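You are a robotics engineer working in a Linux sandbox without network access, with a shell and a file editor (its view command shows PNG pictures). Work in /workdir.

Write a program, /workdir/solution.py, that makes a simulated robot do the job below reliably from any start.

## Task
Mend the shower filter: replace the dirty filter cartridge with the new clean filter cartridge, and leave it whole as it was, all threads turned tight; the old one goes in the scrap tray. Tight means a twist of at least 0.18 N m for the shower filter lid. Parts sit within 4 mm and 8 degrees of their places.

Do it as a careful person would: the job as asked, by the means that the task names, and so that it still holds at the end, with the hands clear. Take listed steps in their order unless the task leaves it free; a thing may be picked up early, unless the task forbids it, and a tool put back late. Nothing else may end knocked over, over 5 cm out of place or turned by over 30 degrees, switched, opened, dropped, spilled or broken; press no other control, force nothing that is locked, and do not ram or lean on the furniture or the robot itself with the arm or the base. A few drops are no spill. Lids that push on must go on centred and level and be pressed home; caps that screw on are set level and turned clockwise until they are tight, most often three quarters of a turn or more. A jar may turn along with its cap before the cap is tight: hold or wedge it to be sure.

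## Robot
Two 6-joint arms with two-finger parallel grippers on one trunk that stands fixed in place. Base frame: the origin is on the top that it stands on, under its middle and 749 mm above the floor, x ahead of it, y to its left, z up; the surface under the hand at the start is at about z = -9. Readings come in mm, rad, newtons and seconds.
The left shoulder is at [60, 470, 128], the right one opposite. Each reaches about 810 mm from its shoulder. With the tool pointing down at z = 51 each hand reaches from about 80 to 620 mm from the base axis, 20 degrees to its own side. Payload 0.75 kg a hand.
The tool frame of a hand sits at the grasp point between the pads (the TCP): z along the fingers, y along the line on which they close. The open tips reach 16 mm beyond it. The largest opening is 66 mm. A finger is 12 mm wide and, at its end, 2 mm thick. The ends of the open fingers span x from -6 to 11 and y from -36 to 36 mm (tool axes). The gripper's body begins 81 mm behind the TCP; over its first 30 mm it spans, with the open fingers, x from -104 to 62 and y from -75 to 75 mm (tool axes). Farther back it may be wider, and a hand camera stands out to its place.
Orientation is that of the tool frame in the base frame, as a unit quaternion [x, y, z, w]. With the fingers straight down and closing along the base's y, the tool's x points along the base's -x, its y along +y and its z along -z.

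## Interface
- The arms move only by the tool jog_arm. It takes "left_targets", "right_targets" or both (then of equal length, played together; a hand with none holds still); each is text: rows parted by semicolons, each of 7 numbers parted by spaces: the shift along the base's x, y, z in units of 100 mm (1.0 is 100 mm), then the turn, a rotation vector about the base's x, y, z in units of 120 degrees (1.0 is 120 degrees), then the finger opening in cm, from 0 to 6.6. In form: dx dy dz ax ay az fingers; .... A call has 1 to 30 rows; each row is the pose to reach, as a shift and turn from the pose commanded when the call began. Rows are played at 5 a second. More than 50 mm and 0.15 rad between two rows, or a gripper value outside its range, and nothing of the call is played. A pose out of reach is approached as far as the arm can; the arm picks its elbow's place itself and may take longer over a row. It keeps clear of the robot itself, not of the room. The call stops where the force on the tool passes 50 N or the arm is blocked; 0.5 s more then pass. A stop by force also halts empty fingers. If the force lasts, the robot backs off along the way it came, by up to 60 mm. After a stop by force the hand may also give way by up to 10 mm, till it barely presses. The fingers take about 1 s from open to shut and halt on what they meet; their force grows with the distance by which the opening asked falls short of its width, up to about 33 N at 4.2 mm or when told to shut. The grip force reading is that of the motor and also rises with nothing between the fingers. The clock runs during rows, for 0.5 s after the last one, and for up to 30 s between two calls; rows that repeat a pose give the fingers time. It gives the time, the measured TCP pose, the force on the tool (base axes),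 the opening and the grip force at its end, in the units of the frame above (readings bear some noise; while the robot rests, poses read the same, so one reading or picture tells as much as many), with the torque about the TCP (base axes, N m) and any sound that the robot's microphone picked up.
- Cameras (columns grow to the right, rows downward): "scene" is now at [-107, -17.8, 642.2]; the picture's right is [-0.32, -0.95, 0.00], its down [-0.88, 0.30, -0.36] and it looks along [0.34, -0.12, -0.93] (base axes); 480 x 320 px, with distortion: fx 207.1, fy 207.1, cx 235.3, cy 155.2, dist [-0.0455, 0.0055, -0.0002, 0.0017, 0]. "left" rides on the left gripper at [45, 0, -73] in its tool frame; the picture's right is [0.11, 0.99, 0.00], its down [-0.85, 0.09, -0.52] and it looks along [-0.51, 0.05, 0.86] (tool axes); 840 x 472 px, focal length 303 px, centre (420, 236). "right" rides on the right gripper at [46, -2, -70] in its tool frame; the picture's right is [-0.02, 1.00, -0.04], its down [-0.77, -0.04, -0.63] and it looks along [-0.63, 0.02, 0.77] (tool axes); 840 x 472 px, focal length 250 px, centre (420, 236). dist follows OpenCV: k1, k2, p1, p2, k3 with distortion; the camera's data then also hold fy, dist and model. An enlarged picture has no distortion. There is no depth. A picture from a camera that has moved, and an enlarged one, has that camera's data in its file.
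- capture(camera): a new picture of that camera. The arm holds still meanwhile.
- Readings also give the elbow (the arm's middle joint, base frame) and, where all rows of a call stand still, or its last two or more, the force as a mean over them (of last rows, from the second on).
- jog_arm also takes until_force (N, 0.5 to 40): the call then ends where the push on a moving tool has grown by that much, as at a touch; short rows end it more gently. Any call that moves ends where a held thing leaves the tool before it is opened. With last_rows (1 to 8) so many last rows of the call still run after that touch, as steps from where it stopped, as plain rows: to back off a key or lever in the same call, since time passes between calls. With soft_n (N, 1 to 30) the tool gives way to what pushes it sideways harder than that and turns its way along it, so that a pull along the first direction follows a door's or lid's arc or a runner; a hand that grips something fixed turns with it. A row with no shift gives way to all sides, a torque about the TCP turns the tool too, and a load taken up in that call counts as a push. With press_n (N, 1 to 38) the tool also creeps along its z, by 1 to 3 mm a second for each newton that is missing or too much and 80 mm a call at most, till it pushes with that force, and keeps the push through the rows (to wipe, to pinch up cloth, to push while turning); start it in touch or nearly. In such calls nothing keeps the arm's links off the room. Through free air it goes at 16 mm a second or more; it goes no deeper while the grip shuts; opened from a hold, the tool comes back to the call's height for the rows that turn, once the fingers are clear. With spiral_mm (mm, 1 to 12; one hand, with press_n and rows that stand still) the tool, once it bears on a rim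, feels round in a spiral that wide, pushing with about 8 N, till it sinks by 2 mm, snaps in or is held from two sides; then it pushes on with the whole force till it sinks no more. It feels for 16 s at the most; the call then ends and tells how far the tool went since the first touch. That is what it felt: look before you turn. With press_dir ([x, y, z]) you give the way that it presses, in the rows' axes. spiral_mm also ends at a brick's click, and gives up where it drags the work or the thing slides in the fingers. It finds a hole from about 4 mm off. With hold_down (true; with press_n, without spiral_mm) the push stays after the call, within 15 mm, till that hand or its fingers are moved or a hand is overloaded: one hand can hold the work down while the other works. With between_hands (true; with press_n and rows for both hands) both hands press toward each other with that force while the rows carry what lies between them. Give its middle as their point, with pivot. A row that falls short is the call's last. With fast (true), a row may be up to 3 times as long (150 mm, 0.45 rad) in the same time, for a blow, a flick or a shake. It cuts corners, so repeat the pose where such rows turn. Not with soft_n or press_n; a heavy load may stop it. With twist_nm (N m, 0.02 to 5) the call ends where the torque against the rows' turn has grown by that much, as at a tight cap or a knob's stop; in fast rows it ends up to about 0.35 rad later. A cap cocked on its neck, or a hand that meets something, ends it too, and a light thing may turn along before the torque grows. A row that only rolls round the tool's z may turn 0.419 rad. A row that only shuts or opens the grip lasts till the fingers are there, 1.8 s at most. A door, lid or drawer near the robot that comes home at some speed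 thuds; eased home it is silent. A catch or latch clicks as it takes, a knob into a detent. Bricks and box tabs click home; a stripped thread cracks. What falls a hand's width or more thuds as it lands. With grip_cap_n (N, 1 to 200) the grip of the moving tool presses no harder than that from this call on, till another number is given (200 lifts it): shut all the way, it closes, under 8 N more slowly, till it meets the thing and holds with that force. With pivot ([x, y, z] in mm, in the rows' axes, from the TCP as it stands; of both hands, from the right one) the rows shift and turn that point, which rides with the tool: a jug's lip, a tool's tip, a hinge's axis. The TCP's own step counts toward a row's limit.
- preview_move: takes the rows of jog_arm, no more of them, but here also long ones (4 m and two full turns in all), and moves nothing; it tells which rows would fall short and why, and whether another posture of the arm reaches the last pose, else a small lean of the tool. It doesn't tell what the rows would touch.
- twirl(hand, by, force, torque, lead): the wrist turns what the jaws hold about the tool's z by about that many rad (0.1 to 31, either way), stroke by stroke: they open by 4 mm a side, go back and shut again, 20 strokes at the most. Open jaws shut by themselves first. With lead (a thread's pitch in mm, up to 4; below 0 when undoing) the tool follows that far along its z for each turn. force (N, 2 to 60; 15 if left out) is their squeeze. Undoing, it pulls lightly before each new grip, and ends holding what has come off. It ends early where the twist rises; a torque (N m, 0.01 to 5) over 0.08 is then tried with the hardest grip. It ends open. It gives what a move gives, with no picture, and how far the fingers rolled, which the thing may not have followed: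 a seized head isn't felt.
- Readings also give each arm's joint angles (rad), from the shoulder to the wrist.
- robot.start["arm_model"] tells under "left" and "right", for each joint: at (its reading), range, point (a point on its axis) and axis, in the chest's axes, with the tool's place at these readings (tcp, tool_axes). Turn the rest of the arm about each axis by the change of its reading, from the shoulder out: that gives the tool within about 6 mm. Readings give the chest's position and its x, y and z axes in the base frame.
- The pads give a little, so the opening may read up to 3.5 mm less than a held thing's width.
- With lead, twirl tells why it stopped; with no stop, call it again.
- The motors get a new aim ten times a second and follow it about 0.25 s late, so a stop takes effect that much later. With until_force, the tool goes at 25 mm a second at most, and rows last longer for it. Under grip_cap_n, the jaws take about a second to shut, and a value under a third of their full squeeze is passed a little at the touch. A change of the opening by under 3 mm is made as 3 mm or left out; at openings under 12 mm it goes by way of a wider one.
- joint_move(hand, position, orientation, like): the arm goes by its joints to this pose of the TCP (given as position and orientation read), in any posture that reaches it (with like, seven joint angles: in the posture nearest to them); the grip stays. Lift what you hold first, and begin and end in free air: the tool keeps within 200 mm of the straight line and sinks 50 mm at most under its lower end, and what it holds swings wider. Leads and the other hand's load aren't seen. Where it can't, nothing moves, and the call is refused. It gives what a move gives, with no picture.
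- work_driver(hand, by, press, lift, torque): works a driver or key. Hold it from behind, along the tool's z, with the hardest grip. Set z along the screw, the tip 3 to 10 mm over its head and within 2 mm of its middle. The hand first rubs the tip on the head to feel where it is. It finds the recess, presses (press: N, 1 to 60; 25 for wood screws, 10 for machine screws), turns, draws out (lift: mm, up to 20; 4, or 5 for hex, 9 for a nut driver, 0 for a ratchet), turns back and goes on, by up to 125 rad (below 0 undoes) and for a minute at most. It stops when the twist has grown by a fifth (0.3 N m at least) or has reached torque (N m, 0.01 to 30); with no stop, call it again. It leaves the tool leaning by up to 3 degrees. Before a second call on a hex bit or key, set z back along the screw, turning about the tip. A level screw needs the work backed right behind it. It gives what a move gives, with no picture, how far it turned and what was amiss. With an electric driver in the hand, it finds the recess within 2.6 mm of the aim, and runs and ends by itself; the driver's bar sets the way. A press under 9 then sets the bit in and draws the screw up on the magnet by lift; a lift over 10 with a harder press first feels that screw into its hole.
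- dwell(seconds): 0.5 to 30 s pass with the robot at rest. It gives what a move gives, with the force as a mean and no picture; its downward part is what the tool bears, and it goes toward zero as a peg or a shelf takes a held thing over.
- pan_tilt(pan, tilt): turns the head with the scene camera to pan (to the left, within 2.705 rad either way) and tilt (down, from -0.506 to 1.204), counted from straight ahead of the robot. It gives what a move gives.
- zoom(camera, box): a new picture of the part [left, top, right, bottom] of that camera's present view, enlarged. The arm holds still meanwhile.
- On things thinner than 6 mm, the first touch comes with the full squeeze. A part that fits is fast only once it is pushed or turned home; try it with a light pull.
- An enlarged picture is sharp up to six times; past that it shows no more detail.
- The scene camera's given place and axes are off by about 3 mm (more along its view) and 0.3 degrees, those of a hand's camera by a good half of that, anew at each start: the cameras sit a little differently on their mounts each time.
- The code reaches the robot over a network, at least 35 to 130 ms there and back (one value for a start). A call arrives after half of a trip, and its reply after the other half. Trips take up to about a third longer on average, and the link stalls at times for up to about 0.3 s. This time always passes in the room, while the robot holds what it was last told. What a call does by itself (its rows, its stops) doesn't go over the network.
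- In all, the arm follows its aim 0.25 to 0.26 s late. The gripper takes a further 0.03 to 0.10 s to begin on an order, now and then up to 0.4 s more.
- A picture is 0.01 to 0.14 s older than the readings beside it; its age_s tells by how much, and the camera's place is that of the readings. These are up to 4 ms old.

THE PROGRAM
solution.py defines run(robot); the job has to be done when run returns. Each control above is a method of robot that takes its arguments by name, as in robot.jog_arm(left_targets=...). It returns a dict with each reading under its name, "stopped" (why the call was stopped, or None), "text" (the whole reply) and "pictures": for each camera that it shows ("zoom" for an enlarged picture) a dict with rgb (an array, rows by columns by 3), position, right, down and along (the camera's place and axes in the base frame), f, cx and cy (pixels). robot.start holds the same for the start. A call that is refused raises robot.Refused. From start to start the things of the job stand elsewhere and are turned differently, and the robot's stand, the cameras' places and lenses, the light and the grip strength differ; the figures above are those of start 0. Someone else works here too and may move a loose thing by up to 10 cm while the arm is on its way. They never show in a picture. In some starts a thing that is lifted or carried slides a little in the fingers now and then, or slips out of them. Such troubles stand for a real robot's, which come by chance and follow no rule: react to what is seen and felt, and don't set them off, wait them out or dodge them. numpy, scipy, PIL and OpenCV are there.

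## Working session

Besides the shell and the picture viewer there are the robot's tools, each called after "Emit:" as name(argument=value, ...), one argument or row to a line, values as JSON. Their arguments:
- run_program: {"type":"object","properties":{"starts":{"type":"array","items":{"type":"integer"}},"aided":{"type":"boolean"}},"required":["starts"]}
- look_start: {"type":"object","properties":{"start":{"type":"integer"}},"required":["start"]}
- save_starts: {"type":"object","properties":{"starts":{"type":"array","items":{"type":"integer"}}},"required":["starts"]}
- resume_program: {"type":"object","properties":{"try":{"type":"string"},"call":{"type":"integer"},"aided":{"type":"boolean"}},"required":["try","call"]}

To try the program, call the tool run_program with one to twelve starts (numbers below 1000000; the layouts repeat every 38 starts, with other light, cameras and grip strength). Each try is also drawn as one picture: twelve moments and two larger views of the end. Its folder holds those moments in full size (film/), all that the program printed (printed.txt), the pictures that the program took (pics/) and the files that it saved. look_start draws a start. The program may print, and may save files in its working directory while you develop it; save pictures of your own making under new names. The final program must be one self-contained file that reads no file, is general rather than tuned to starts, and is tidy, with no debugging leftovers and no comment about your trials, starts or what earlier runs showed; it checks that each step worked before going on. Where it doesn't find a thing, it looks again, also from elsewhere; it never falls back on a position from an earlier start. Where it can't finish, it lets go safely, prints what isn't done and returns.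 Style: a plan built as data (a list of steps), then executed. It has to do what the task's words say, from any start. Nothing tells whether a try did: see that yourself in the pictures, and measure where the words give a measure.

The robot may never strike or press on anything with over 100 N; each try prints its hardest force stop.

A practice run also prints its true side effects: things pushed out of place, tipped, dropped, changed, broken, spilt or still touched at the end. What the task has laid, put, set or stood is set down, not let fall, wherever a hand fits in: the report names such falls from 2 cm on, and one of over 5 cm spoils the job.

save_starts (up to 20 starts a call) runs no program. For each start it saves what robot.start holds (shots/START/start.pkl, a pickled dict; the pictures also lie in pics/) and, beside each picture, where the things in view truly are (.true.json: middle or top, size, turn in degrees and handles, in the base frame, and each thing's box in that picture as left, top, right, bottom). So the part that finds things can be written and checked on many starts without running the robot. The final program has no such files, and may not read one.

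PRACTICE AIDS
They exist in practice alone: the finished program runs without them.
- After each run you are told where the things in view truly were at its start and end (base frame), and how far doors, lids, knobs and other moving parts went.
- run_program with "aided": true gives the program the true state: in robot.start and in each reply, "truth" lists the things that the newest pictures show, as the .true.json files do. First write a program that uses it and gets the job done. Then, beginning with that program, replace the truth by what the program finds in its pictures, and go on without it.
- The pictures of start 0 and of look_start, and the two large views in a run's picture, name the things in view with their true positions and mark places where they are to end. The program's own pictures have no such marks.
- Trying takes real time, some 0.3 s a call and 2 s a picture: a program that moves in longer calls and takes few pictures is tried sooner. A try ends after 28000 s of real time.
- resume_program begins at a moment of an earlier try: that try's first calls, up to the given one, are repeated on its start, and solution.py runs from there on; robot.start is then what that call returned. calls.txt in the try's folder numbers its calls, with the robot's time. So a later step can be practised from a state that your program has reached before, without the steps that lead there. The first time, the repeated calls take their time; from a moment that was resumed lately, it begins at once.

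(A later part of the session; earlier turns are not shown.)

```bash
cd /workdir && ls && wc -l src/*.py && cat dev/mk.sh && cmp solution.py final_065.py && echo same
```

```text
__pycache__
dev
final_052.py
final_060.py
final_065.py
old
pics
runs
shots
solution.py
src
src_bak_050
src_bak_060
src_bak_065
start0
   260 src/a_kin.py
   129 src/b_parts.py
   167 src/c_view.py
   115 src/d_calib.py
   214 src/e_arm.py
   375 src/f_scene.py
   342 src/g_plan.py
   215 src/h_job.py
   377 src/i_repair.py
    59 src/y_run.py
  2253 total
#!/bin/sh
cd /workdir; cat src/[a-y]_*.py dev/spy.py dev/$1.py > solution.py; python3 -m py_compile solution.py
same
```

```bash
cd /workdir && cat src/g_plan.py
```

```text
# ---------------------------------------------------------------- planning

MAST_ROOM = [Solid.rod((0, 0, -20), (0, 0, 45), 64), Solid.rod((0, 0, 45), (0, 0, 110), 54),
             Solid.rod((-8, 0, 105), (-82, 0, 600), 42)]
BAY = np.array([[0, 1, 0, 588], [0.339, 0.941, 0, 606], [-0.339, 0.941, 0, 594], [0.981, 0.196, 0, 562],
                [-0.912, 0, -0.410, 30]])   # planes over (x, |y|, z) that the arms stay within, for the walls' sake
MARGIN = 6.0            # the least room that a hand keeps at work
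STAND_OFF = 45.0        # how far short of a grip the hand stops to look
STRAIGHT_WRIST = 0.2    # the wrist never stops straighter than this (rad)
WIDE_BITE = 23.0        # how much lower the fingers are on the lid's wall than on its nipple
TILTS = (0, 15, 30, 45)                     # of the fingers against a standing part, in degrees
LYING_TILTS = (-50, -60, -40, -70, 60, 70)  # to stand a lying part up
CROSSWISE_TILTS = (95, -95, 110, -110, 130, -130, 145, -145)    # to lay a fallen part elsewhere


def grip_width(shape, crosswise=False):
    return 2 * (shape.radius if crosswise else {CARTRIDGE: CARTRIDGE_R, OPEN_FILTER: NECK_R}.get(shape, NIPPLE_R))


def opening_for(shape, crosswise=False):
    return min(WIDE_OPEN, grip_width(shape, crosswise) + 20)


def grip_on(body, tilt=0.0):
    """How a body sits in the tool's frame when it is taken at its top, the fingers tilted by so many degrees.
    Tilted past a right angle, they take it crosswise, at its middle."""
    sin, cos = math.sin(math.radians(tilt)), math.cos(math.radians(tilt))
    bites = {CARTRIDGE: 23 if body.axis[2] > 0.5 else 52, LID: 11 if cos > 0 else 44, CLOSED_FILTER: 11}
    axis = np.array([-sin, 0, -cos])
    depth = bites.get(body.shape, 41) * body.scale - 10 * cos - 7 * abs(sin)
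    return replace(body, foot=PAD - axis * (length(body.top - body.foot) - depth), axis=axis)


def stance(held, body, azimuth):
    """The tool's pose that puts what it holds in the place of this body."""
    axes = tool_axes(azimuth, 90)
    axes = turn_onto(axes @ held.axis, body.axis) @ axes
    return Pose(body.foot - axes @ held.foot, axes)


def side_grip(housing, axes):
    return Pose(housing.foot + max(50 * housing.scale, 49.5) * UP - axes @ (PAD + 2 * UP), axes)


def lid_grip(lid, azimuth, wide=False):
    return stance(grip_on(lid), lid, azimuth).backed(-WIDE_BITE * min(lid.scale, 1) * wide)


def stride(joints, others):
    return length((others - joints) * [2, 2, 2, 1, 1, 0.5])


def divided(corners, step):
    return [joints for a, b in itertools.pairwise(corners)
            for joints in np.linspace(a, b, 2 + int(stride(a, b) / step))[1:]]


def stops_along(start, end, random):
    """Postures that part a leg into short hops, with the wrist well bent in each."""
    count = 1 + int(stride(start, end) / 1.3)
    shares = (np.arange(1, count) + random.uniform(-0.3, 0.3, (8, count - 1))) / count
    choices = start + shares[..., None] * (end - start)
    return [*max(choices, key=lambda stops: np.abs(stops[:, 4]).min(initial=2 * STRAIGHT_WRIST)), end]


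def detours(start, goal, random, toll):
    """Lists of poses to pass on the way: first those that are short, low, and cheap by toll(point)."""
    ways, heights = [(0, [])], np.array([start.p[2], goal.p[2]])
    for spread, rise in itertools.product((0, 0, 40, 40, 80, 80, 150), [8, 12, 25, 50, 80, 120, 160, 220] * 8):
        rises = rise * random.uniform(0.6, 1, 2) - random.integers(2) * (heights - heights.min())
        shifts = np.c_[random.normal(0, spread, (2, 2)), np.maximum(rises, 6)]
        turned = random.choice([0, 0, 0.5, 1]), random.choice([1, 1, 0.5, 0])
        vias = [Pose(end.p + shift, start.toward(goal, share).R)
                for end, shift, share in zip((start, goal), shifts, sorted(turned))]
        way = sum(length(b.p - a.p) for a, b in itertools.pairwise([start, *vias, goal]))
        ways.append((way + sum(shifts[:, 2]) + sum(toll(via.p) for via in vias), vias))
    return [vias for _, vias in sorted(ways, key=lambda way: way[0])]


def explore(start, end, is_open, random):
    """Grow trees of postures from both ends till they meet. Gives the corners of that way, or None."""
    trees = [[start]], [[end]]
    for tree, other in [trees, trees[::-1]] * 1500:
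        aim = np.clip(random.normal(start + random.random(6) * (end - start), 0.35), JOINT_LOW + 0.1, JOINT_HIGH - 0.1)
        branch = min(tree, key=lambda branch: stride(branch[-1], aim))
        tip = branch[-1] + (aim - branch[-1]) * min(1, random.uniform(0.15, 1) / stride(branch[-1], aim))
        if abs(tip[4]) > STRAIGHT_WRIST and is_open(branch[-1], tip):
            tree.append(branch + [tip])
            rest = min(other, key=lambda branch: stride(branch[-1], tip))
            if is_open(tip, rest[-1]):
                way = tree[-1] + rest[::-1]
                return shortened(way if way[0] is start else way[::-1], is_open)
    return None


def shortened(way, is_open):
    if len(way) < 3:
        return way
    farthest = next(index for index in range(len(way) - 1, 0, -1) if index == 1 or is_open(way[0], way[index]))
    return way[:1] + shortened(way[farthest:], is_open)


@dataclass
class Hold:
    """One hand holds the housing from the side; the other turns the lid from above, between two azimuths,
    by its nipple or, for more twist, with a wide grip on its wall."""
    holder: Arm
    axes: np.ndarray
    turner: Arm
    least: float
    most: float
    wide: bool = False


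@dataclass
class Transfer:
    """How an arm takes a part in order to bring it to a place."""
    arm: Arm
    tilt: float
    azimuth: float


class Planner:
    """Finds postures and ways that keep clear of the scene."""

    def __init__(self, scene):
        self.scene, self.arms, self.calibration = scene, scene.rig.arms, scene.calibration
        self.random = np.random.default_rng(0)
        self.caution = 1.0      # the share of the usual margins that is kept

    def obstacles(self, but=(), arm=None):
        """What is in the way; if an arm is given, the other arm is among it."""
        solids = MAST_ROOM + self.scene.solids(but) + self.scene.tray_walls()
        solids += [part.zone for part in self.scene.lost_parts() if part.last_seen]
        return solids + (self.arms[OTHER[arm.side]].solids() if arm else [])

    def clearance(self, solids, obstacles):
        """The room (mm, up to 40) between these solids and the obstacles, the table or the bay's bounds."""
        points = np.vstack([solid.skin() for solid in solids])
        folded = np.c_[points[:, 0], np.abs(points[:, 1]), points[:, 2]]
        room = min(40.0, points[:, 2].min() - self.calibration.table + 2, (BAY[:, 3] - folded @ BAY[:, :3].T).min())
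        low, high = points.min(0), points.max(0)
        for solid in obstacles:
            extent = np.abs(solid.pose.R) @ solid.half + max(room, 0)
            if np.all(solid.pose.p + extent > low) and np.all(solid.pose.p - extent < high):
                room = min(room, solid.distance(points).min())
        return room

    def room_in(self, arm, joints, opening, obstacles, load=()):
        """The room that the arm has in this posture, with a load that is given in the tool's frame."""
        solids = arm.solids(joints, opening)[1:] + [solid.moved(arm.pose_at(joints)) for solid in load]
        return min([self.clearance(solids, obstacles),
                    *(100 * length((joints - met)[:3]) - 5 for met in arm.blocked_at)])

    def fits(self, arm, poses, opening, obstacles, margin=MARGIN):
        """Whether the arm gets to all these poses with room, reach and travel of its joints to spare."""
        return all(joints is not None and travel_left(joints) > 0.08 * self.caution
                   and min(reach_left(joints), self.room_in(arm, joints, opening, obstacles)) > margin * self.caution
                   for joints in map(arm.solve, poses))

    def route(self, arm, goal, margin=18.0):
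        """The postures to pass on a clear way to the goal; None if there is none."""
        obstacles, start, end = self.obstacles(arm=arm), arm.joints, arm.solve(goal)
        load = [solid for part in self.scene.parts if part.hand is arm for solid in part.body.solids()]

        def room(joints, group):
            return self.room_in(arm, joints, arm.width, group, load)

        def is_clear(joints):
            """Near its ends, the way needs little more room than there is at them."""
            here = arm.pose_at(joints).p
            return all(room(joints, group) > min(margin, *(spare - 3 + 0.12 * length(here - p) for p, spare in ends))
                       for group, ends in groups)

        def is_open(*corners):
            path = divided(corners, 0.1)
            return all(map(is_clear, [*corners[1:], *path[::4], *path[2::4], *path[1::2]]))

        def toll(point):
            """A load is best kept well over the table."""
            return 4 * max(0.0, 80 - on_map(self.scene.inland, point)) if load else 0.0

        if end is None or room(end, obstacles) < 0:
            return None
        touched = [solid for solid in obstacles if room(start, [solid]) < min(3, room(start, []))]
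        untouched = [solid for solid in obstacles if solid not in touched]
        groups = [(group, [(arm.pose.p, room(start, group)), (goal.p, room(end, group))])
                  for group in (untouched, *([solid] for solid in touched))]
        ways = ([start, *map(arm.solve, vias), end] for vias in detours(arm.pose, goal, self.random, toll))
        corners = next((way for way in ways if all(joints is not None for joints in way) and is_open(*way)), None)
        corners = corners or explore(start, end, is_open, self.random)
        return corners and [joints for leg in itertools.pairwise(corners) for joints in stops_along(*leg, self.random)]

    def viewpoint(self, arm, target, distance, taken):
        """A pose to look at the target from, unlike the postures taken so far; or None."""
        def novelty(pose):
            return min((stride(arm.solve(pose), joints) for joints in taken), default=math.inf)

        obstacles = self.obstacles(arm=arm)
        poses = (Pose(target, tool_axes(bearing(arm.side, target) + swing, pitch) @ about(2, roll)).backed(distance)
                 for roll in (0, 1.3, -1.3) for swing in (0, 0.6, -0.6, 1.1, -1.1) for pitch in (50, 30, 65, 85))
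        poses = [pose for pose in poses if self.fits(arm, [pose], WIDE_OPEN, obstacles, 25)
                 and abs(arm.solve(pose)[4]) > STRAIGHT_WRIST and novelty(pose) > 0.5]
        return max(poses, default=None,
                   key=lambda pose: min(novelty(pose), 1.6) - 0.1 * stride(arm.joints, arm.solve(pose)))

    def is_on_housing(self, body):
        housing = self.scene.housing
        return (body.shape in (CARTRIDGE, LID) and housing.known
                and length((body.foot - self.scene.body(housing).foot)[:2]) < 25)

    def headroom(self, body):
        """How far a body has to rise to be clear of what it stands in."""
        rim = self.calibration.table + TRAY_RIM * self.scene.in_tray(body.foot)
        if self.is_on_housing(body):
            below = EMPTY_HOUSING if body.shape is CARTRIDGE else OPEN_FILTER
            rim = self.scene.body(self.scene.housing).at(below.height)[2]
        return max(0.0, rim + 14 - body.lowest)

    def azimuths(self, arm, part, held, body, also=(), among=None, margin=MARGIN):
        """Yields the azimuths at which the arm, with this grip, can take or leave the part in the place of the body."""
        but = (part, self.scene.housing) if self.is_on_housing(body) else (part,)
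        obstacles = self.obstacles(but) + list(also)
        if body.axis[2] < 0.5:
            among = math.atan2(body.axis[1], body.axis[0]) + np.array([0, math.pi])
        elif among is None:
            among = bearing(arm.side, body.foot) + 0.35 * np.array(sorted(range(-9, 10), key=abs))
        rise = (self.headroom(body) + 8) * UP
        for azimuth in among:
            pose = stance(held, body, azimuth)
            stops = pose.shifted(rise), pose, pose.backed(STAND_OFF)
            if (self.fits(arm, stops, opening_for(body.shape, held.axis[2] > 0), obstacles, margin)
                    and abs(arm.solve(pose)[4]) > STRAIGHT_WRIST):
                yield azimuth

    def arrivals(self, part, places):
        """Yields places on which a held part can be stood, each with an azimuth. The filter is never turned."""
        arm, closing = part.hand, part.hand.pose.R[:, 1]
        among = [math.atan2(-closing[0], closing[1])] if part is self.scene.housing else None
        for margin, place in itertools.product((2 * MARGIN, MARGIN, MARGIN / 3), places):
            for azimuth in self.azimuths(arm, part, part.body, replace(part.body, foot=place, axis=UP),
                                         self.arms[OTHER[arm.side]].solids(), among, margin):
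                yield place, azimuth

    def transfer(self, part, places, tilts, start=None, sides=SIDES, keep_free=(), axis=UP):
        """The first way to bring the part to one of the places with a single grip; or None."""
        start, keeps_azimuth = start or self.scene.body(part), part is self.scene.housing

        @functools.cache
        def takes(side, tilt):
            return list(itertools.islice(self.azimuths(self.arms[side], part, grip_on(start, tilt), start, keep_free),
                                         None if keeps_azimuth else 1))

        sides = sorted(sides, key=lambda side: length(start.foot - SHOULDER[side]))
        for tilt, side, place in itertools.product(tilts, sides, places):
            if takes(side, tilt):
                arm, end = self.arms[side], replace(start, foot=place, axis=axis)
                for azimuth in self.azimuths(arm, part, grip_on(start, tilt), end,
                                             among=takes(side, tilt) if keeps_azimuth else None):
                    return Transfer(arm, tilt, azimuth if keeps_azimuth else takes(side, tilt)[0])
        return None

    def handier_lie(self, part, places):
        """A way for a fallen part to lie from which it can be stood on one of the places, and the transfer there."""
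        obstacles = self.obstacles(but=(part,))
        for place, angle in itertools.product(places[::3], np.radians(np.arange(0, 360, 30))):
            lie, *near = (replace(self.scene.body(part), axis=heading(angle + skew)).resting_on(place)
                          for skew in (0, -0.2, 0.2))
            has_room = self.clearance(lie.resting_on(place + 2 * MARGIN * UP).solids(), obstacles) > 2 * MARGIN
            transfer = has_room and self.transfer(part, [lie.foot], CROSSWISE_TILTS, axis=lie.axis)
            if transfer and all(self.transfer(part, places, LYING_TILTS, start) for start in (lie, *near)):
                return lie, transfer
        raise NoRoom(f"no arm can take the {part.name} as it lies")

    def spots(self, part, near, keep_free=(), room=35.0):
        """Free places on the table for the part, the nearest first."""
        points = MAP[::6, ::6].reshape(-1, 3)
        radius = part.shape.radius * self.calibration.scale + room * self.caution
        points = points[(on_map(self.scene.inland, points) > radius) & (points[:, 0] > 0)]
        points = points + self.calibration.table * UP
        for solid, height in itertools.product([self.scene.tray, *self.obstacles(but=(part,)), *keep_free], (10, 70)):
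            points = points[solid.distance(points + height * UP) > radius]
        return sorted(points, key=lambda point: length(point - near))

    def hold(self, place, but=()):
        """The best way to hold the housing at this place and turn its lid; or None."""
        housing = Body(CLOSED_FILTER, self.scene.ground(place), UP, self.calibration.scale)
        obstacles, options = self.obstacles(but=(self.scene.housing, *but)), []
        for side, turner in self.arms.items():
            if turner.solve(lid_grip(housing, bearing(side, housing.foot)).backed(65)) is not None:
                holder, postures = self.arms[OTHER[side]], self.lid_postures(turner, housing, obstacles, False)
                for ease, axes, solids in self.side_grips(holder, housing, obstacles)[:4]:
                    least, most = self.free_arc(postures, solids)
                    if most - least > 1.7:
                        options.append((ease + 3.3 * (most - least), Hold(holder, axes, turner, least, most)))
        return max(options, key=lambda option: option[0], default=(0, None))[1]

    def widened(self, hold):
        """The same hold with a wide grip on the lid, if there is room for that."""
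        housing = replace(self.scene.body(self.scene.housing), play=0.0)
        postures = self.lid_postures(hold.turner, housing, self.obstacles(but=(self.scene.housing,)), True)
        for margin in (MARGIN, MARGIN / 2, 0):
            least, most = self.free_arc(postures, hold.holder.solids(), margin)
            if most - least > 0.5:
                return replace(hold, least=least, most=most, wide=True)
        return hold

    def lid_postures(self, arm, housing, obstacles, wide):
        """For azimuths all round: the arm's solids as it grips the lid, or None where it can't."""
        opening, postures = WIDE_OPEN if wide else opening_for(LID), {}
        for azimuth in bearing(arm.side, housing.foot) + np.linspace(-2.7, 2.7, 19):
            pose = lid_grip(housing, azimuth, wide)
            fits = self.fits(arm, [pose], opening, obstacles)
            postures[azimuth] = arm.solids(arm.solve(pose), opening)[1:] if fits else None
        return postures

    def free_arc(self, postures, holder, margin=MARGIN):
        """The ends of the longest run of azimuths that keep clear of the holding arm's solids."""
        def is_clear(azimuth):
            return postures[azimuth] is not None and self.clearance(postures[azimuth], holder) > margin

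        run = max((list(run) for clear, run in itertools.groupby(postures, is_clear) if clear), key=len, default=[0])
        return run[0], run[-1]

    def side_grips(self, arm, housing, obstacles):
        """Ways to take the housing from the side, the easiest first: (ease, tool axes, the arm's solids)."""
        grips = []
        for swing in np.arange(-1.35, 1.4, 0.15):
            axes = tool_axes(bearing(arm.side, housing.foot) + swing, 14)
            pose = side_grip(housing, axes)
            stops = [pose, pose.backed(STAND_OFF), pose.backed(STAND_OFF).shifted(30 * UP)]
            path = [arm.solve(stop) for stop in stops]
            if any(joints is None or abs(joints[4]) < STRAIGHT_WRIST or abs(joints[3] - path[0][3]) > 1
                   for joints in path):
                continue
            if self.fits(arm, stops, WIDE_OPEN, obstacles):
                points = np.vstack([solid.skin() for joints in path[:2] for solid in arm.solids(joints, WIDE_OPEN)[3:]])
                room = min(solid.distance(points).min() for solid in obstacles)
                grips.append((0.5 * min(room, 25) + 10 - 4 * abs(swing), axes, arm.solids(path[0], WIDE_OPEN)))
        return sorted(grips, key=lambda grip: -grip[0])
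```

```bash
cd /workdir && cat src/h_job.py src/y_run.py
```

```text
# ----------------------------------------------------------------- handling

class Handler:
    """Moves the arms about, and parts from place to place."""

    def __init__(self, robot):
        self.rig = Rig(robot)
        self.arms, self.calibration = self.rig.arms, self.rig.calibration
        self.scene = Scene(self.rig)
        self.planner = Planner(self.scene)
        self.at_work = []       # the arms whose fingers are round a part

    # -- moving

    def travel(self, arm, goal, margin=18.0, watchful=False):
        """Go to a pose by a clear way, and by another one if the robot refuses that."""
        planner = self.planner
        for _ in range(5):
            path = planner.route(arm, goal, margin) or planner.route(arm, goal, margin * planner.caution / 2)
            if path is None:
                break
            with contextlib.suppress(Refusal):
                for joints in path:
                    if watchful and arm.pose_at(joints).gap(goal)[0] < STRAY:
                        self.look_round(goal)
                    arm.glide(joints)
                return
        raise NoRoom(f"the {arm.side} arm has no clear way")

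    def close_in(self, arm, goal):
        """Go to a pose near the work, watching on the way whether anything there is moved."""
        self.travel(arm, goal, watchful=True)
        self.look_round(goal)

    @staticmethod
    def rest_pose(arm):
        azimuth = 0.3 * INWARD[arm.side]
        return Pose(SHOULDER[arm.side] + 250 * heading(azimuth) + 190 * UP, tool_axes(azimuth, 90))

    def park(self, arm):
        self.withdraw(arm)
        if arm.pose.gap(self.rest_pose(arm))[0] > 40:
            self.travel(arm, self.rest_pose(arm))

    def release(self, arm):
        if arm.opening == 0:
            arm.fingers(float(np.clip(arm.width + 20, opening_for(LID), WIDE_OPEN)))

    def withdraw(self, arm, distance=STAND_OFF):
        """Ease off, open the fingers and draw them back."""
        if arm in self.at_work:
            arm.bear()
            self.release(arm)
            self.at_work.remove(arm)
            arm.line(arm.pose.backed(distance), step=8.0)

    # -- looking

    def look_from_all_round(self, sees, what):
        """Call sees(camera) from one viewpoint after another until it succeeds."""
        if sees("scene"):
            return
        for arm, swing in itertools.product(self.arms.values(), (0.5, 1.0)):
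            azimuth = swing * INWARD[arm.side]
            lookout = Pose(SHOULDER[arm.side] + 330 * heading(azimuth) + 130 * UP, tool_axes(azimuth, 75))
            if self.planner.route(arm, lookout):
                self.travel(arm, lookout)
                seen = sees(arm.side)
                self.park(arm)
                if seen or sees("scene"):
                    return
        raise Trouble(f"the {what} is not to be seen")

    def find_lost_parts(self):
        for part in self.scene.lost_parts():
            self.look_from_all_round(functools.partial(self.scene.find, part=part), part.name)

    def look_round(self, pose):
        """Make sure that nothing near or under this pose has been moved."""
        below = pose.p - np.outer(np.arange(0, 250, 25), UP)
        if any(solid.distance(below).min() < 90 for solid in self.scene.review()):
            raise Trouble("something has been moved")

    def look_past_load(self, arm, part):
        """Look at a part under the hand, from the side if it is hidden from above."""
        if not self.scene.sight(arm.side, part):
            over = arm.pose
            upright = over.turned(turn_onto(over.R[:, 2], -UP), over.p)
            asides = (pose.shifted(pose.R @ (0, sideways, -125) * [1, 1, 0])
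                      for pose in (over, upright) for sideways in (-55, 55, 0))
            self.travel(arm, next((pose for pose in asides if self.planner.route(arm, pose)), over))
            self.scene.expect(arm.side, part)
            self.travel(arm, over)

    # -- taking and leaving

    def shut_on(self, arm, width, what):
        arm.fingers(0.0)
        if not -5.5 < arm.width - width * self.calibration.scale < 2.5:
            raise Trouble(f"the fingers did not shut on the {what}")

    def reach_for(self, arm, part, tilt, azimuth):
        """Bring the open fingers round a part's top, looking again on the way."""
        def grip():
            body = self.scene.body(part)
            return stance(grip_on(body, tilt), body, azimuth)

        arm.fingers(opening_for(part.shape, tilt in CROSSWISE_TILTS))
        self.close_in(arm, grip().backed(STAND_OFF))
        self.scene.expect(arm.side, part)
        arm.settle(grip().backed(STAND_OFF - 15), 1.5, height_within=3.0)
        self.scene.expect(arm.side, part)
        self.at_work.append(arm)
        arm.settle(grip())

    def lift(self, part):
        """Raise a held part clear of what it stands in."""
        arm = part.hand
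        arm.line(arm.pose.shifted(self.planner.headroom(self.scene.body(part)) * UP), step=6.0)
        self.scene.check_grip(part)

    def pick(self, part, transfer):
        arm, other = transfer.arm, self.arms[OTHER[transfer.arm.side]]
        if other not in self.at_work:
            self.park(other)
        self.reach_for(arm, part, transfer.tilt, transfer.azimuth)
        if arm.solve(arm.pose.shifted((self.planner.headroom(self.scene.body(part)) + 5) * UP)) is None:
            raise Trouble(f"the {part.name} is too far off to be lifted from this side")
        self.shut_on(arm, grip_width(part.shape, transfer.tilt in CROSSWISE_TILTS), part.name)
        body = self.scene.body(part).moved(arm.pose.inverse())
        centred = replace(body, foot=body.foot * [1, 0, 1], axis=unit(body.axis * [1, 0, 1]))
        self.scene.note(part, body=centred, hand=arm)
        self.lift(part)

    @staticmethod
    def poised(part, foot, azimuth):
        """The tool's pose at which a held part stands upright on this point."""
        return stance(part.body, replace(part.body, foot=foot, axis=UP), azimuth)

    def carry(self, part, arrivals):
        """Carry a held part to just over the first (place, azimuth) that there is a way to, and give that pair."""
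        for place, azimuth in itertools.islice(arrivals, 4):
            rise = self.planner.headroom(replace(part.body, foot=place, axis=UP))
            with contextlib.suppress(NoRoom):
                self.close_in(part.hand, self.poised(part, place + rise * UP, azimuth))
                self.scene.check_grip(part)
                return place, azimuth
        raise NoRoom(f"there is no way to put the {part.name} down as it is held")

    def lower(self, part, level):
        """Lower a held part as if to a little under this level. Gives how far over the level it comes to rest."""
        part.hand.bear((level - 6 - self.scene.body(part).foot[2]) * UP)
        return self.scene.body(part).foot[2] - level

    def set_down(self, part, places):
        """Stand a held part on one of these places, on the table or in the tray."""
        arm, scene = part.hand, self.scene
        place, azimuth = self.carry(part, self.planner.arrivals(part, places))
        arm.settle(self.poised(part, place + 8 * UP, azimuth), 1.5, part.body.foot, 3.0)
        if self.lower(part, place[2]) < -3:
            self.lower(part, place[2] - 5)
        scene.check_grip(part)
        body = scene.body(part)
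        if body.foot[2] > place[2] + 12 or degrees_between(body.axis, UP) > 8:
            raise Trouble(f"the {part.name} does not stand on its place")
        scene.note_standing(part, body.foot)
        self.withdraw(arm)
        scene.expect(arm.side, part)

    def set_aside(self, part):
        """Stand a held part on the nearest free spot, out of the other arm's way."""
        other = self.arms[OTHER[part.hand.side]]
        self.set_down(part, self.planner.spots(part, self.scene.body(part).foot, other.sweep(other.pose, STAND_OFF)))

    def lay(self, part, lie, transfer):
        """Take a fallen part crosswise, and lay it on its side in the place of this body."""
        arm = transfer.arm
        azimuth = next(self.planner.azimuths(arm, part, grip_on(lie, transfer.tilt), lie))
        self.pick(part, transfer)
        laid = stance(part.body, lie, azimuth)
        self.close_in(arm, laid.shifted(20 * UP))
        arm.settle(laid.shifted(8 * UP), 1.5, height_within=3.0)
        self.lower(part, lie.foot[2])
        self.scene.note(part, body=self.scene.body(part))
        self.withdraw(arm)
        self.scene.expect(arm.side, part)

    def shift(self, part, places, tilts):
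        """Stand a part on the first of the places that an arm can bring it to."""
        if self.scene.body(part).axis[2] < 0.5:
            tilts = LYING_TILTS
            if self.planner.transfer(part, places, tilts) is None:
                self.lay(part, *self.planner.handier_lie(part, places))
        transfer = self.planner.transfer(part, places, tilts)
        if transfer is None:
            raise NoRoom(f"no arm can move the {part.name}")
        self.pick(part, transfer)
        self.set_down(part, places)

    def make_ready(self, part, places, tilts, sides=SIDES, keep_free=()):
        """Stand the part up and bring it within reach, if need be. Gives the transfer to one of the places."""
        def transfer(start):
            return self.planner.transfer(part, places, tilts, start, sides, keep_free) if start.axis[2] > 0.5 else None

        body = self.scene.body(part)
        if transfer(body) is None:
            spots = (spot for spot in self.planner.spots(part, (body.foot + places[0]) / 2, keep_free)[:200:2]
                     if transfer(replace(body, foot=spot, axis=UP)))
            self.shift(part, list(itertools.islice(spots, 25)), TILTS)
        found = transfer(self.scene.body(part))
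        if found is None:
            raise NoRoom(f"the {part.name} is out of reach")
        return found


# ---------------------------------------------------------------- the plan

TRIES = 8       # for each step


@dataclass(frozen=True)
class Step:
    aim: str
    act: Callable
    is_done: Callable


PLAN = [
    Step("find the filter, the clean cartridge and the scrap tray", Repair.survey,
         lambda job: job.scene.tray is not None),
    Step("calibrate both arms on the filter", Repair.calibrate,
         lambda job: len(job.calibrated) == len(SIDES)),
    Step("unscrew the lid and stand it aside", Repair.take_lid_off,
         lambda job: job.lid_is_off() or job.scene.clean.fitted and job.scene.lid.fitted),
    Step("put the dirty cartridge in the scrap tray", Repair.scrap_dirty_cartridge,
         Repair.dirty_is_scrapped),
    Step("seat the clean cartridge in the housing", Repair.fit_clean_cartridge,
         lambda job: job.scene.clean.fitted),
    Step("set the lid level on its thread", Repair.put_lid_on,
         lambda job: job.scene.lid.fitted),
    Step("turn the lid tight", Repair.tighten_lid,
         lambda job: job.lid_twist > TIGHT_TWIST),
    Step("stand the filter back where it was", Repair.put_filter_back,
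         lambda job: job.home is None),
    Step("clear the hands and look the work over", Repair.inspect,
         lambda job: job.inspected),
]


def run(robot):
    """Work on the first step that isn't done, until all are or one has failed too often."""
    job, tries = Repair(robot), collections.Counter()
    step, troubled = PLAN[0], False
    while tries[step] < TRIES:
        try:
            if troubled or job.scene.lost_parts():
                job.recover()
            step, troubled = next((step for step in PLAN if not step.is_done(job)), None), False
            if step is None:
                print("Done: the dirty cartridge is in the tray, the clean one is in the filter, "
                      f"and the lid is tight at {job.lid_twist:.2f} N m.")
                return
            step.act(job)
            job.planner.caution = 1.0
        except (Trouble, ValueError) as trouble:
            print(f"While trying to {step.aim}: {trouble}.")
            troubled = True
            if isinstance(trouble, NoRoom):
                job.planner.caution = max(0.3, 0.65 * job.planner.caution)
            if tries[step] == TRIES // 2:
                job.start_afresh()
        tries[step] += 1
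    job.let_go()
    print("Not done: " + "; ".join(left.aim for left in PLAN[PLAN.index(step):]) + ".")
```

```bash
cd /workdir && cat src/i_repair.py
```

```text
# -------------------------------------------------------------- the repair

THREAD_PITCH = 2.0
FEWEST_TURNS, MOST_TURNS = 2.1, 7.0     # to undo or do up the thread
TIGHT_TWIST = 0.18      # N m
FULL_TURN = 2 * math.pi


class Repair(Handler):
    """The steps of the repair, and the skills that the lid's thread calls for."""

    def __init__(self, robot):
        super().__init__(robot)
        self.calibrated = []    # the sides that are
        self.hold = None        # how the housing is being held
        self.home = None        # the site where the filter stood before it was moved for room
        self.idle_twists = []   # what the wrist reads as it turns in free air
        self.lid_twist = 0.0    # what the lid has held out against at the end (N m)
        self.inspected = False

    # -- holding and turning

    def holder_room(self, hold, distance=STAND_OFF):
        return hold.holder.sweep(side_grip(self.scene.body(self.scene.housing), hold.axes), distance)

    def make_room(self):
        """Move a loose part, or else the filter, so that both hands can get at the filter."""
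        scene, planner, housing = self.scene, self.planner, self.scene.body(self.scene.housing)
        for part in (scene.clean, scene.lid):
            hold = None if part.fitted else planner.hold(housing.foot, but=(part,))
            if hold:
                return self.shift(part, planner.spots(part, scene.body(part).foot, self.holder_room(hold))[:40], TILTS)
        spots = (spot for spot in planner.spots(scene.housing, housing.foot, room=15)
                 if all(planner.hold(spot + 8 * heading(angle)) for angle in (0, 2.1, 4.2)))
        spots = list(itertools.islice(spots, 3))
        if planner.transfer(scene.housing, spots, (0,)):
            self.home = self.home or scene.housing.site
            self.shift(scene.housing, spots, (0,))

    def plan_hold(self):
        scene = self.scene
        hold = self.hold or self.planner.hold(scene.body(scene.housing).foot)
        if hold is None:
            self.make_room()
            hold = self.planner.hold(scene.body(scene.housing).foot)
        if hold is None:
            raise NoRoom("there is no room to hold the filter")
        return hold

    def hold_housing(self, hold):
        arm, scene = hold.holder, self.scene

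        def grip():
            return side_grip(scene.body(scene.housing), hold.axes)

        if self.hold:
            return
        self.park(hold.turner)
        arm.fingers(WIDE_OPEN)
        self.close_in(arm, grip().backed(STAND_OFF).shifted(30 * UP))
        scene.expect(arm.side, scene.housing)
        arm.settle(grip().backed(STAND_OFF - 5), 1.5, height_within=2.5)
        scene.expect(arm.side, scene.housing)
        self.at_work.append(arm)
        arm.settle(grip(), 1.3)
        self.shut_on(arm, 2 * WALL_R, "housing")
        arm.bear(-3 * UP)
        self.hold = hold
        scene.note_standing(scene.housing, scene.body(scene.housing).foot)
        scene.expect(arm.side, scene.housing)

    def release_housing(self):
        arm, scene, self.hold = self.hold.holder, self.scene, None
        self.withdraw(arm)
        scene.note_standing(scene.housing, scene.body(scene.housing).foot)
        scene.expect(arm.side, scene.housing)

    def roll_to(self, arm, azimuth):
        """The roll that takes the hand, over the lid, to this azimuth."""
        joints = arm.solve(lid_grip(self.scene.body(self.scene.lid), azimuth))
        if joints is None:
            raise Trouble("the lid is out of reach")
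        return joints[5] - arm.joints[5]

    def look_down_on_housing(self, arm, azimuth):
        """Where the housing stands, as this arm finds it from the posture in which it turns the lid."""
        scene = self.scene
        closed = replace(scene.body(scene.housing), shape=CLOSED_FILTER)
        arm.fingers(opening_for(LID))
        self.travel(arm, lid_grip(closed, azimuth).backed(STAND_OFF))
        scene.expect(arm.side, scene.housing)
        return scene.body(scene.housing)

    def grip_lid(self, hold, azimuth):
        """Grip the lid on the housing anew, at this azimuth."""
        arm, scene = hold.turner, self.scene
        lid = scene.body(scene.lid)
        if arm in self.at_work:
            gripped = arm.pose.apply(PAD)
            self.withdraw(arm, max(lid.top[2] - gripped[2], 0) + 16)
            arm.fingers(opening_for(LID))
            arm.roll(self.roll_to(arm, azimuth))
            self.idle_twists.append(arm.twist)
            lid = replace(lid, foot=np.r_[gripped[:2], lid.foot[2]])
        else:
            self.look_down_on_housing(arm, azimuth)
            lid = scene.body(scene.lid)
            arm.line(lid_grip(lid, azimuth).backed(18))
        view, fit = scene.glance(arm.side, scene.housing, lid, 8.0)
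        if fit is None:
            raise Trouble("the lid is not where it was left")
        lid = fit.body.moved(view.to_camera.inverse())
        if degrees_between(lid.axis, UP) > 8:
            scene.note(scene.lid, body=lid)
            raise Trouble("the lid sits askew")
        lid = replace(lid, foot=lid.top - LID_H * lid.scale * UP, axis=UP)
        scene.lid.raised = (lid.foot - scene.body(scene.housing).foot)[2] / lid.scale
        self.at_work.append(arm)
        arm.settle(lid_grip(lid, azimuth), 0.7 if hold.wide else 1.0)
        if hold.wide:
            arm.fingers(WIDE_OPEN)
            arm.settle(lid_grip(lid, azimuth, True), 2.0)
        self.shut_on(arm, 2 * (LID_R if hold.wide else NIPPLE_R), "lid")

    def twist(self, arm):
        """The twist that the turning hand puts on the lid, without the wrist's own friction."""
        return arm.twist - np.mean([0.1, *self.idle_twists])

    def stroke(self, hold, azimuth):
        """Turn the gripped lid along its thread, to this azimuth or till it stalls.
        Gives the turns made, and whether it stalled."""
        arm, lid = hold.turner, self.scene.body(self.scene.lid)
        angle = self.roll_to(arm, azimuth)
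        centring = (lid.top - arm.pose.apply(PAD)) * [1, 1, 0]
        arm.bear(0.5 * centring + (0.5 if angle < 0 else -2.5) * UP)
        pieces = max(1, math.ceil(abs(angle) / 0.8))
        for count in range(1, pieces + 1):
            arm.roll(angle / pieces, -THREAD_PITCH * angle / pieces / FULL_TURN)
            if self.twist(arm) > 1.1 * TIGHT_TWIST:
                return abs(angle) * count / pieces / FULL_TURN, True
        return abs(angle) / FULL_TURN, False

    def wring(self, hold):
        """Turn the gripped lid on in short steps. Gives the twist that it has held out against."""
        step, count, repeats = (0.015, 60, 2) if hold.wide else (0.07, 8, 3)
        twists = [0.0] * repeats
        for _ in range(min(count, int((hold.most - hold.least) / step))):
            hold.turner.roll(step)
            twists = sorted([*twists, self.twist(hold.turner)])[1:]
            if twists[0] > 2 * TIGHT_TWIST:
                break
        return twists[0]

    def comes_off(self, hold):
        """Try the gripped lid with a light pull."""
        def span():
            return hold.turner.pose.p[2] - hold.holder.pose.p[2]

        start, before = hold.turner.pose, span()
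        hold.turner.bear(11 * UP)
        if span() > before + 5:
            return True
        hold.turner.line(start, touching=True)
        return False

    def unscrew(self, hold):
        """Turn the lid off its thread and lift it."""
        lid, turns, stalls = self.scene.lid, 0.0, 0
        self.grip_lid(hold, hold.least)
        stuck_below = min(lid.raised + 1, LID_SEAT + 4)
        while True:
            made, stalled = self.stroke(hold, hold.most)
            turns, stalls = turns + made, stalls + stalled
            if (stalled or turns > FEWEST_TURNS) and self.comes_off(hold):
                break
            if stalls > 4 or turns > MOST_TURNS:
                raise Trouble("the lid does not come off")
            if stalled and stalls > 1 or turns - made > 1.3 and lid.raised < stuck_below:
                self.loosen(self.planner.widened(hold))
            self.grip_lid(hold, hold.least)
        self.scene.note(lid, body=grip_on(self.scene.body(lid)), hand=hold.turner)
        self.lift(lid)

    def loosen(self, hold):
        self.grip_lid(hold, hold.least)
        self.stroke(hold, min(hold.most, hold.least + 1.5))

    def screw_down(self, hold):
        """Turn the gripped lid down till it stalls or sinks no further. Gives the twist that it holds out against."""
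        turns, turns_when_down = 0.0, 0.0
        while turns < MOST_TURNS and turns_when_down < 1.5:
            made, stalled = self.stroke(hold, hold.least)
            turns += made
            turns_when_down += made * (self.scene.lid.raised < LID_SEAT + 1)
            self.grip_lid(hold, hold.most)
            twist = self.wring(hold) if stalled else 0.0
            if twist > TIGHT_TWIST:
                return twist
        return 0.0

    # -- the steps

    def survey(self):
        scene = self.scene
        for arm in self.arms.values():
            arm.glide(arm.solve(self.rest_pose(arm)))
        self.rig.turn_head(0.0, 1.2)
        scene.map_table(scene.view("scene", WORKSPACE))
        self.find_lost_parts()
        self.look_from_all_round(lambda camera: scene.find_tray(scene.view(camera, WORKSPACE)), "scrap tray")

    def calibrate(self):
        """Look at the filter with each hand from several postures, as unlike as can be."""
        scene = self.scene
        for side in SIDES[len(self.calibrated):]:
            arm, postures, looks = self.arms[side], [], 0
            while looks < 5 and len(postures) < 8:
                pose = self.planner.viewpoint(arm, scene.body(scene.housing).middle, 135 if looks else 180, postures)
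                if pose is None:
                    break
                self.travel(arm, pose, 30.0)
                postures.append(arm.joints)
                scene.review()
                looks += scene.sight(side, scene.housing, unmoved=True)
            self.park(arm)
            if postures and not looks:
                raise Trouble(f"the {side} camera has not seen the filter")
            self.calibrated.append(side)

    def take_lid_off(self):
        lid, hold = self.scene.lid, self.plan_hold()
        self.hold_housing(hold)
        if lid.fitted:
            self.unscrew(hold)
        else:
            self.pick(lid, Transfer(hold.turner, 0, (hold.least + hold.most) / 2))
        self.set_aside(lid)
        self.release_housing()

    def scrap_dirty_cartridge(self):
        scene = self.scene

        def places():
            return [scene.ground(scene.tray.pose.p + offset) for offset in around(18)]

        self.pick(scene.dirty, self.make_ready(scene.dirty, places(), TILTS))
        self.set_down(scene.dirty, places())

    def fit_clean_cartridge(self):
        scene, part = self.scene, self.scene.clean

        def seats():
            return [scene.body(scene.housing).at(FLOOR_H)]

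        self.pick(part, self.make_ready(part, seats(), TILTS))
        arm, azimuth = part.hand, self.carry(part, self.planner.arrivals(part, seats()))[1]
        self.look_past_load(arm, scene.housing)
        housing = scene.body(scene.housing)
        arm.settle(self.poised(part, housing.top + 6 * UP, azimuth), 1.0, part.body.foot, 2.5)
        if self.lower(part, housing.top[2] - 5) > 2:
            raise Trouble("the cartridge has met the housing's rim")
        arm.settle(self.poised(part, housing.at(FLOOR_H + 20), azimuth), 1.3, part.body.foot, 3.0)
        scene.check_grip(part)
        if self.lower(part, housing.at(FLOOR_H)[2]) > 3:
            raise Trouble("the cartridge does not go down into its seat")
        scene.note(part, True, FLOOR_H)
        self.withdraw(arm)
        scene.expect(arm.side, scene.housing)

    def put_lid_on(self):
        scene, hold = self.scene, self.plan_hold()
        arm, lid = hold.turner, scene.lid
        transfer = self.make_ready(lid, [scene.body(scene.housing).at(HOUSING_H)], (0,), (arm.side,),
                                   self.holder_room(hold, 0))
        self.hold_housing(hold)
        rim = self.look_down_on_housing(arm, hold.most).at(HOUSING_H)
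        self.pick(lid, transfer)
        self.carry(lid, [(rim, hold.most)])
        on_rim = rim[2]
        for offset in around(1.8, 3.5):
            arm.settle(self.poised(lid, rim + offset + 4 * UP, hold.most), 0.6, lid.body.foot, 2.0)
            self.lower(lid, rim[2] - 5)
            scene.check_grip(lid)
            on_rim = max(on_rim, scene.body(lid).foot[2])
            if scene.body(lid).foot[2] < on_rim - 2.7:
                return scene.note(lid, True, HOUSING_H - 4.5)
        raise Trouble("the lid does not go over the housing's neck")

    def tighten_lid(self):
        lid, hold = self.scene.lid, self.plan_hold()
        self.hold_housing(hold)
        if hold.turner not in self.at_work:
            self.grip_lid(hold, hold.most)
        twist = self.screw_down(hold)
        if twist < 1.7 * TIGHT_TWIST and lid.raised < LID_SEAT + 3:
            hold = self.planner.widened(hold)
            self.grip_lid(hold, hold.most)
            twist = max(twist, self.wring(hold))
        self.release(hold.turner)
        self.withdraw(hold.turner)
        self.release_housing()
        if lid.raised > LID_SEAT + 1.5:
            self.take_lid_off()
            raise Trouble("the lid had jammed short of its seat")
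        if twist < 1.2 * TIGHT_TWIST:
            raise Trouble("the lid does not come tight")
        self.lid_twist = twist

    def put_filter_back(self):
        scene = self.scene
        home = self.calibration.standing(CLOSED_FILTER, self.home)
        room = self.planner.clearance([Solid.rod(home.at(10), home.top, home.radius)],
                                      scene.solids(but=(scene.housing,)) + [scene.tray])
        if room > 0 and length(home.foot - scene.body(scene.housing).foot) > 15:
            self.shift(scene.housing, [home.foot], (0,))
        self.home = None

    def inspect(self):
        self.clear_hands()
        self.scene.review()
        self.scene.expect("scene", self.scene.housing)
        self.inspected = True

    def lid_is_off(self):
        return not self.planner.is_on_housing(self.scene.body(self.scene.lid))

    def dirty_is_scrapped(self):
        body = self.scene.body(self.scene.dirty)
        return self.scene.in_tray(body.foot) and self.scene.in_tray(body.middle)

    # -- getting over troubles

    def empty_hands(self):
        for part in self.scene.parts:
            if part.hand:
                self.lift(part)
                self.set_aside(part)

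    def clear_hands(self):
        self.hold = None
        for arm in self.at_work[::-1]:
            self.withdraw(arm)
        for arm in sorted(self.arms.values(), key=lambda arm: -arm.pose.p[2]):
            self.park(arm)

    def recover(self):
        """Bring the hands to rest, empty, and find out where everything is."""
        if self.scene.tray is not None:
            self.empty_hands()
            for part in self.scene.lost_parts():
                self.scene.find("scene", part, nearby=True)
            self.clear_hands()
            self.scene.review()
            self.find_lost_parts()

    def ground_load(self):
        """Lower what is still held until it rests on whatever is under it."""
        for part in self.scene.parts:
            if part.hand:
                for _ in range(25):
                    if self.lower(part, self.scene.body(part).foot[2] - 6) > 0:
                        break
                self.scene.note(part)

    def let_go(self):
        """Get the hands empty and clear, as well as can be."""
        for action in (self.empty_hands, self.ground_load, self.clear_hands):
            with contextlib.suppress(Trouble):
                action()

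    def start_afresh(self):
        """Let go, and have all loose parts looked for anew."""
        self.let_go()
        for part in self.scene.loose_parts():
            self.scene.lose(part)
```

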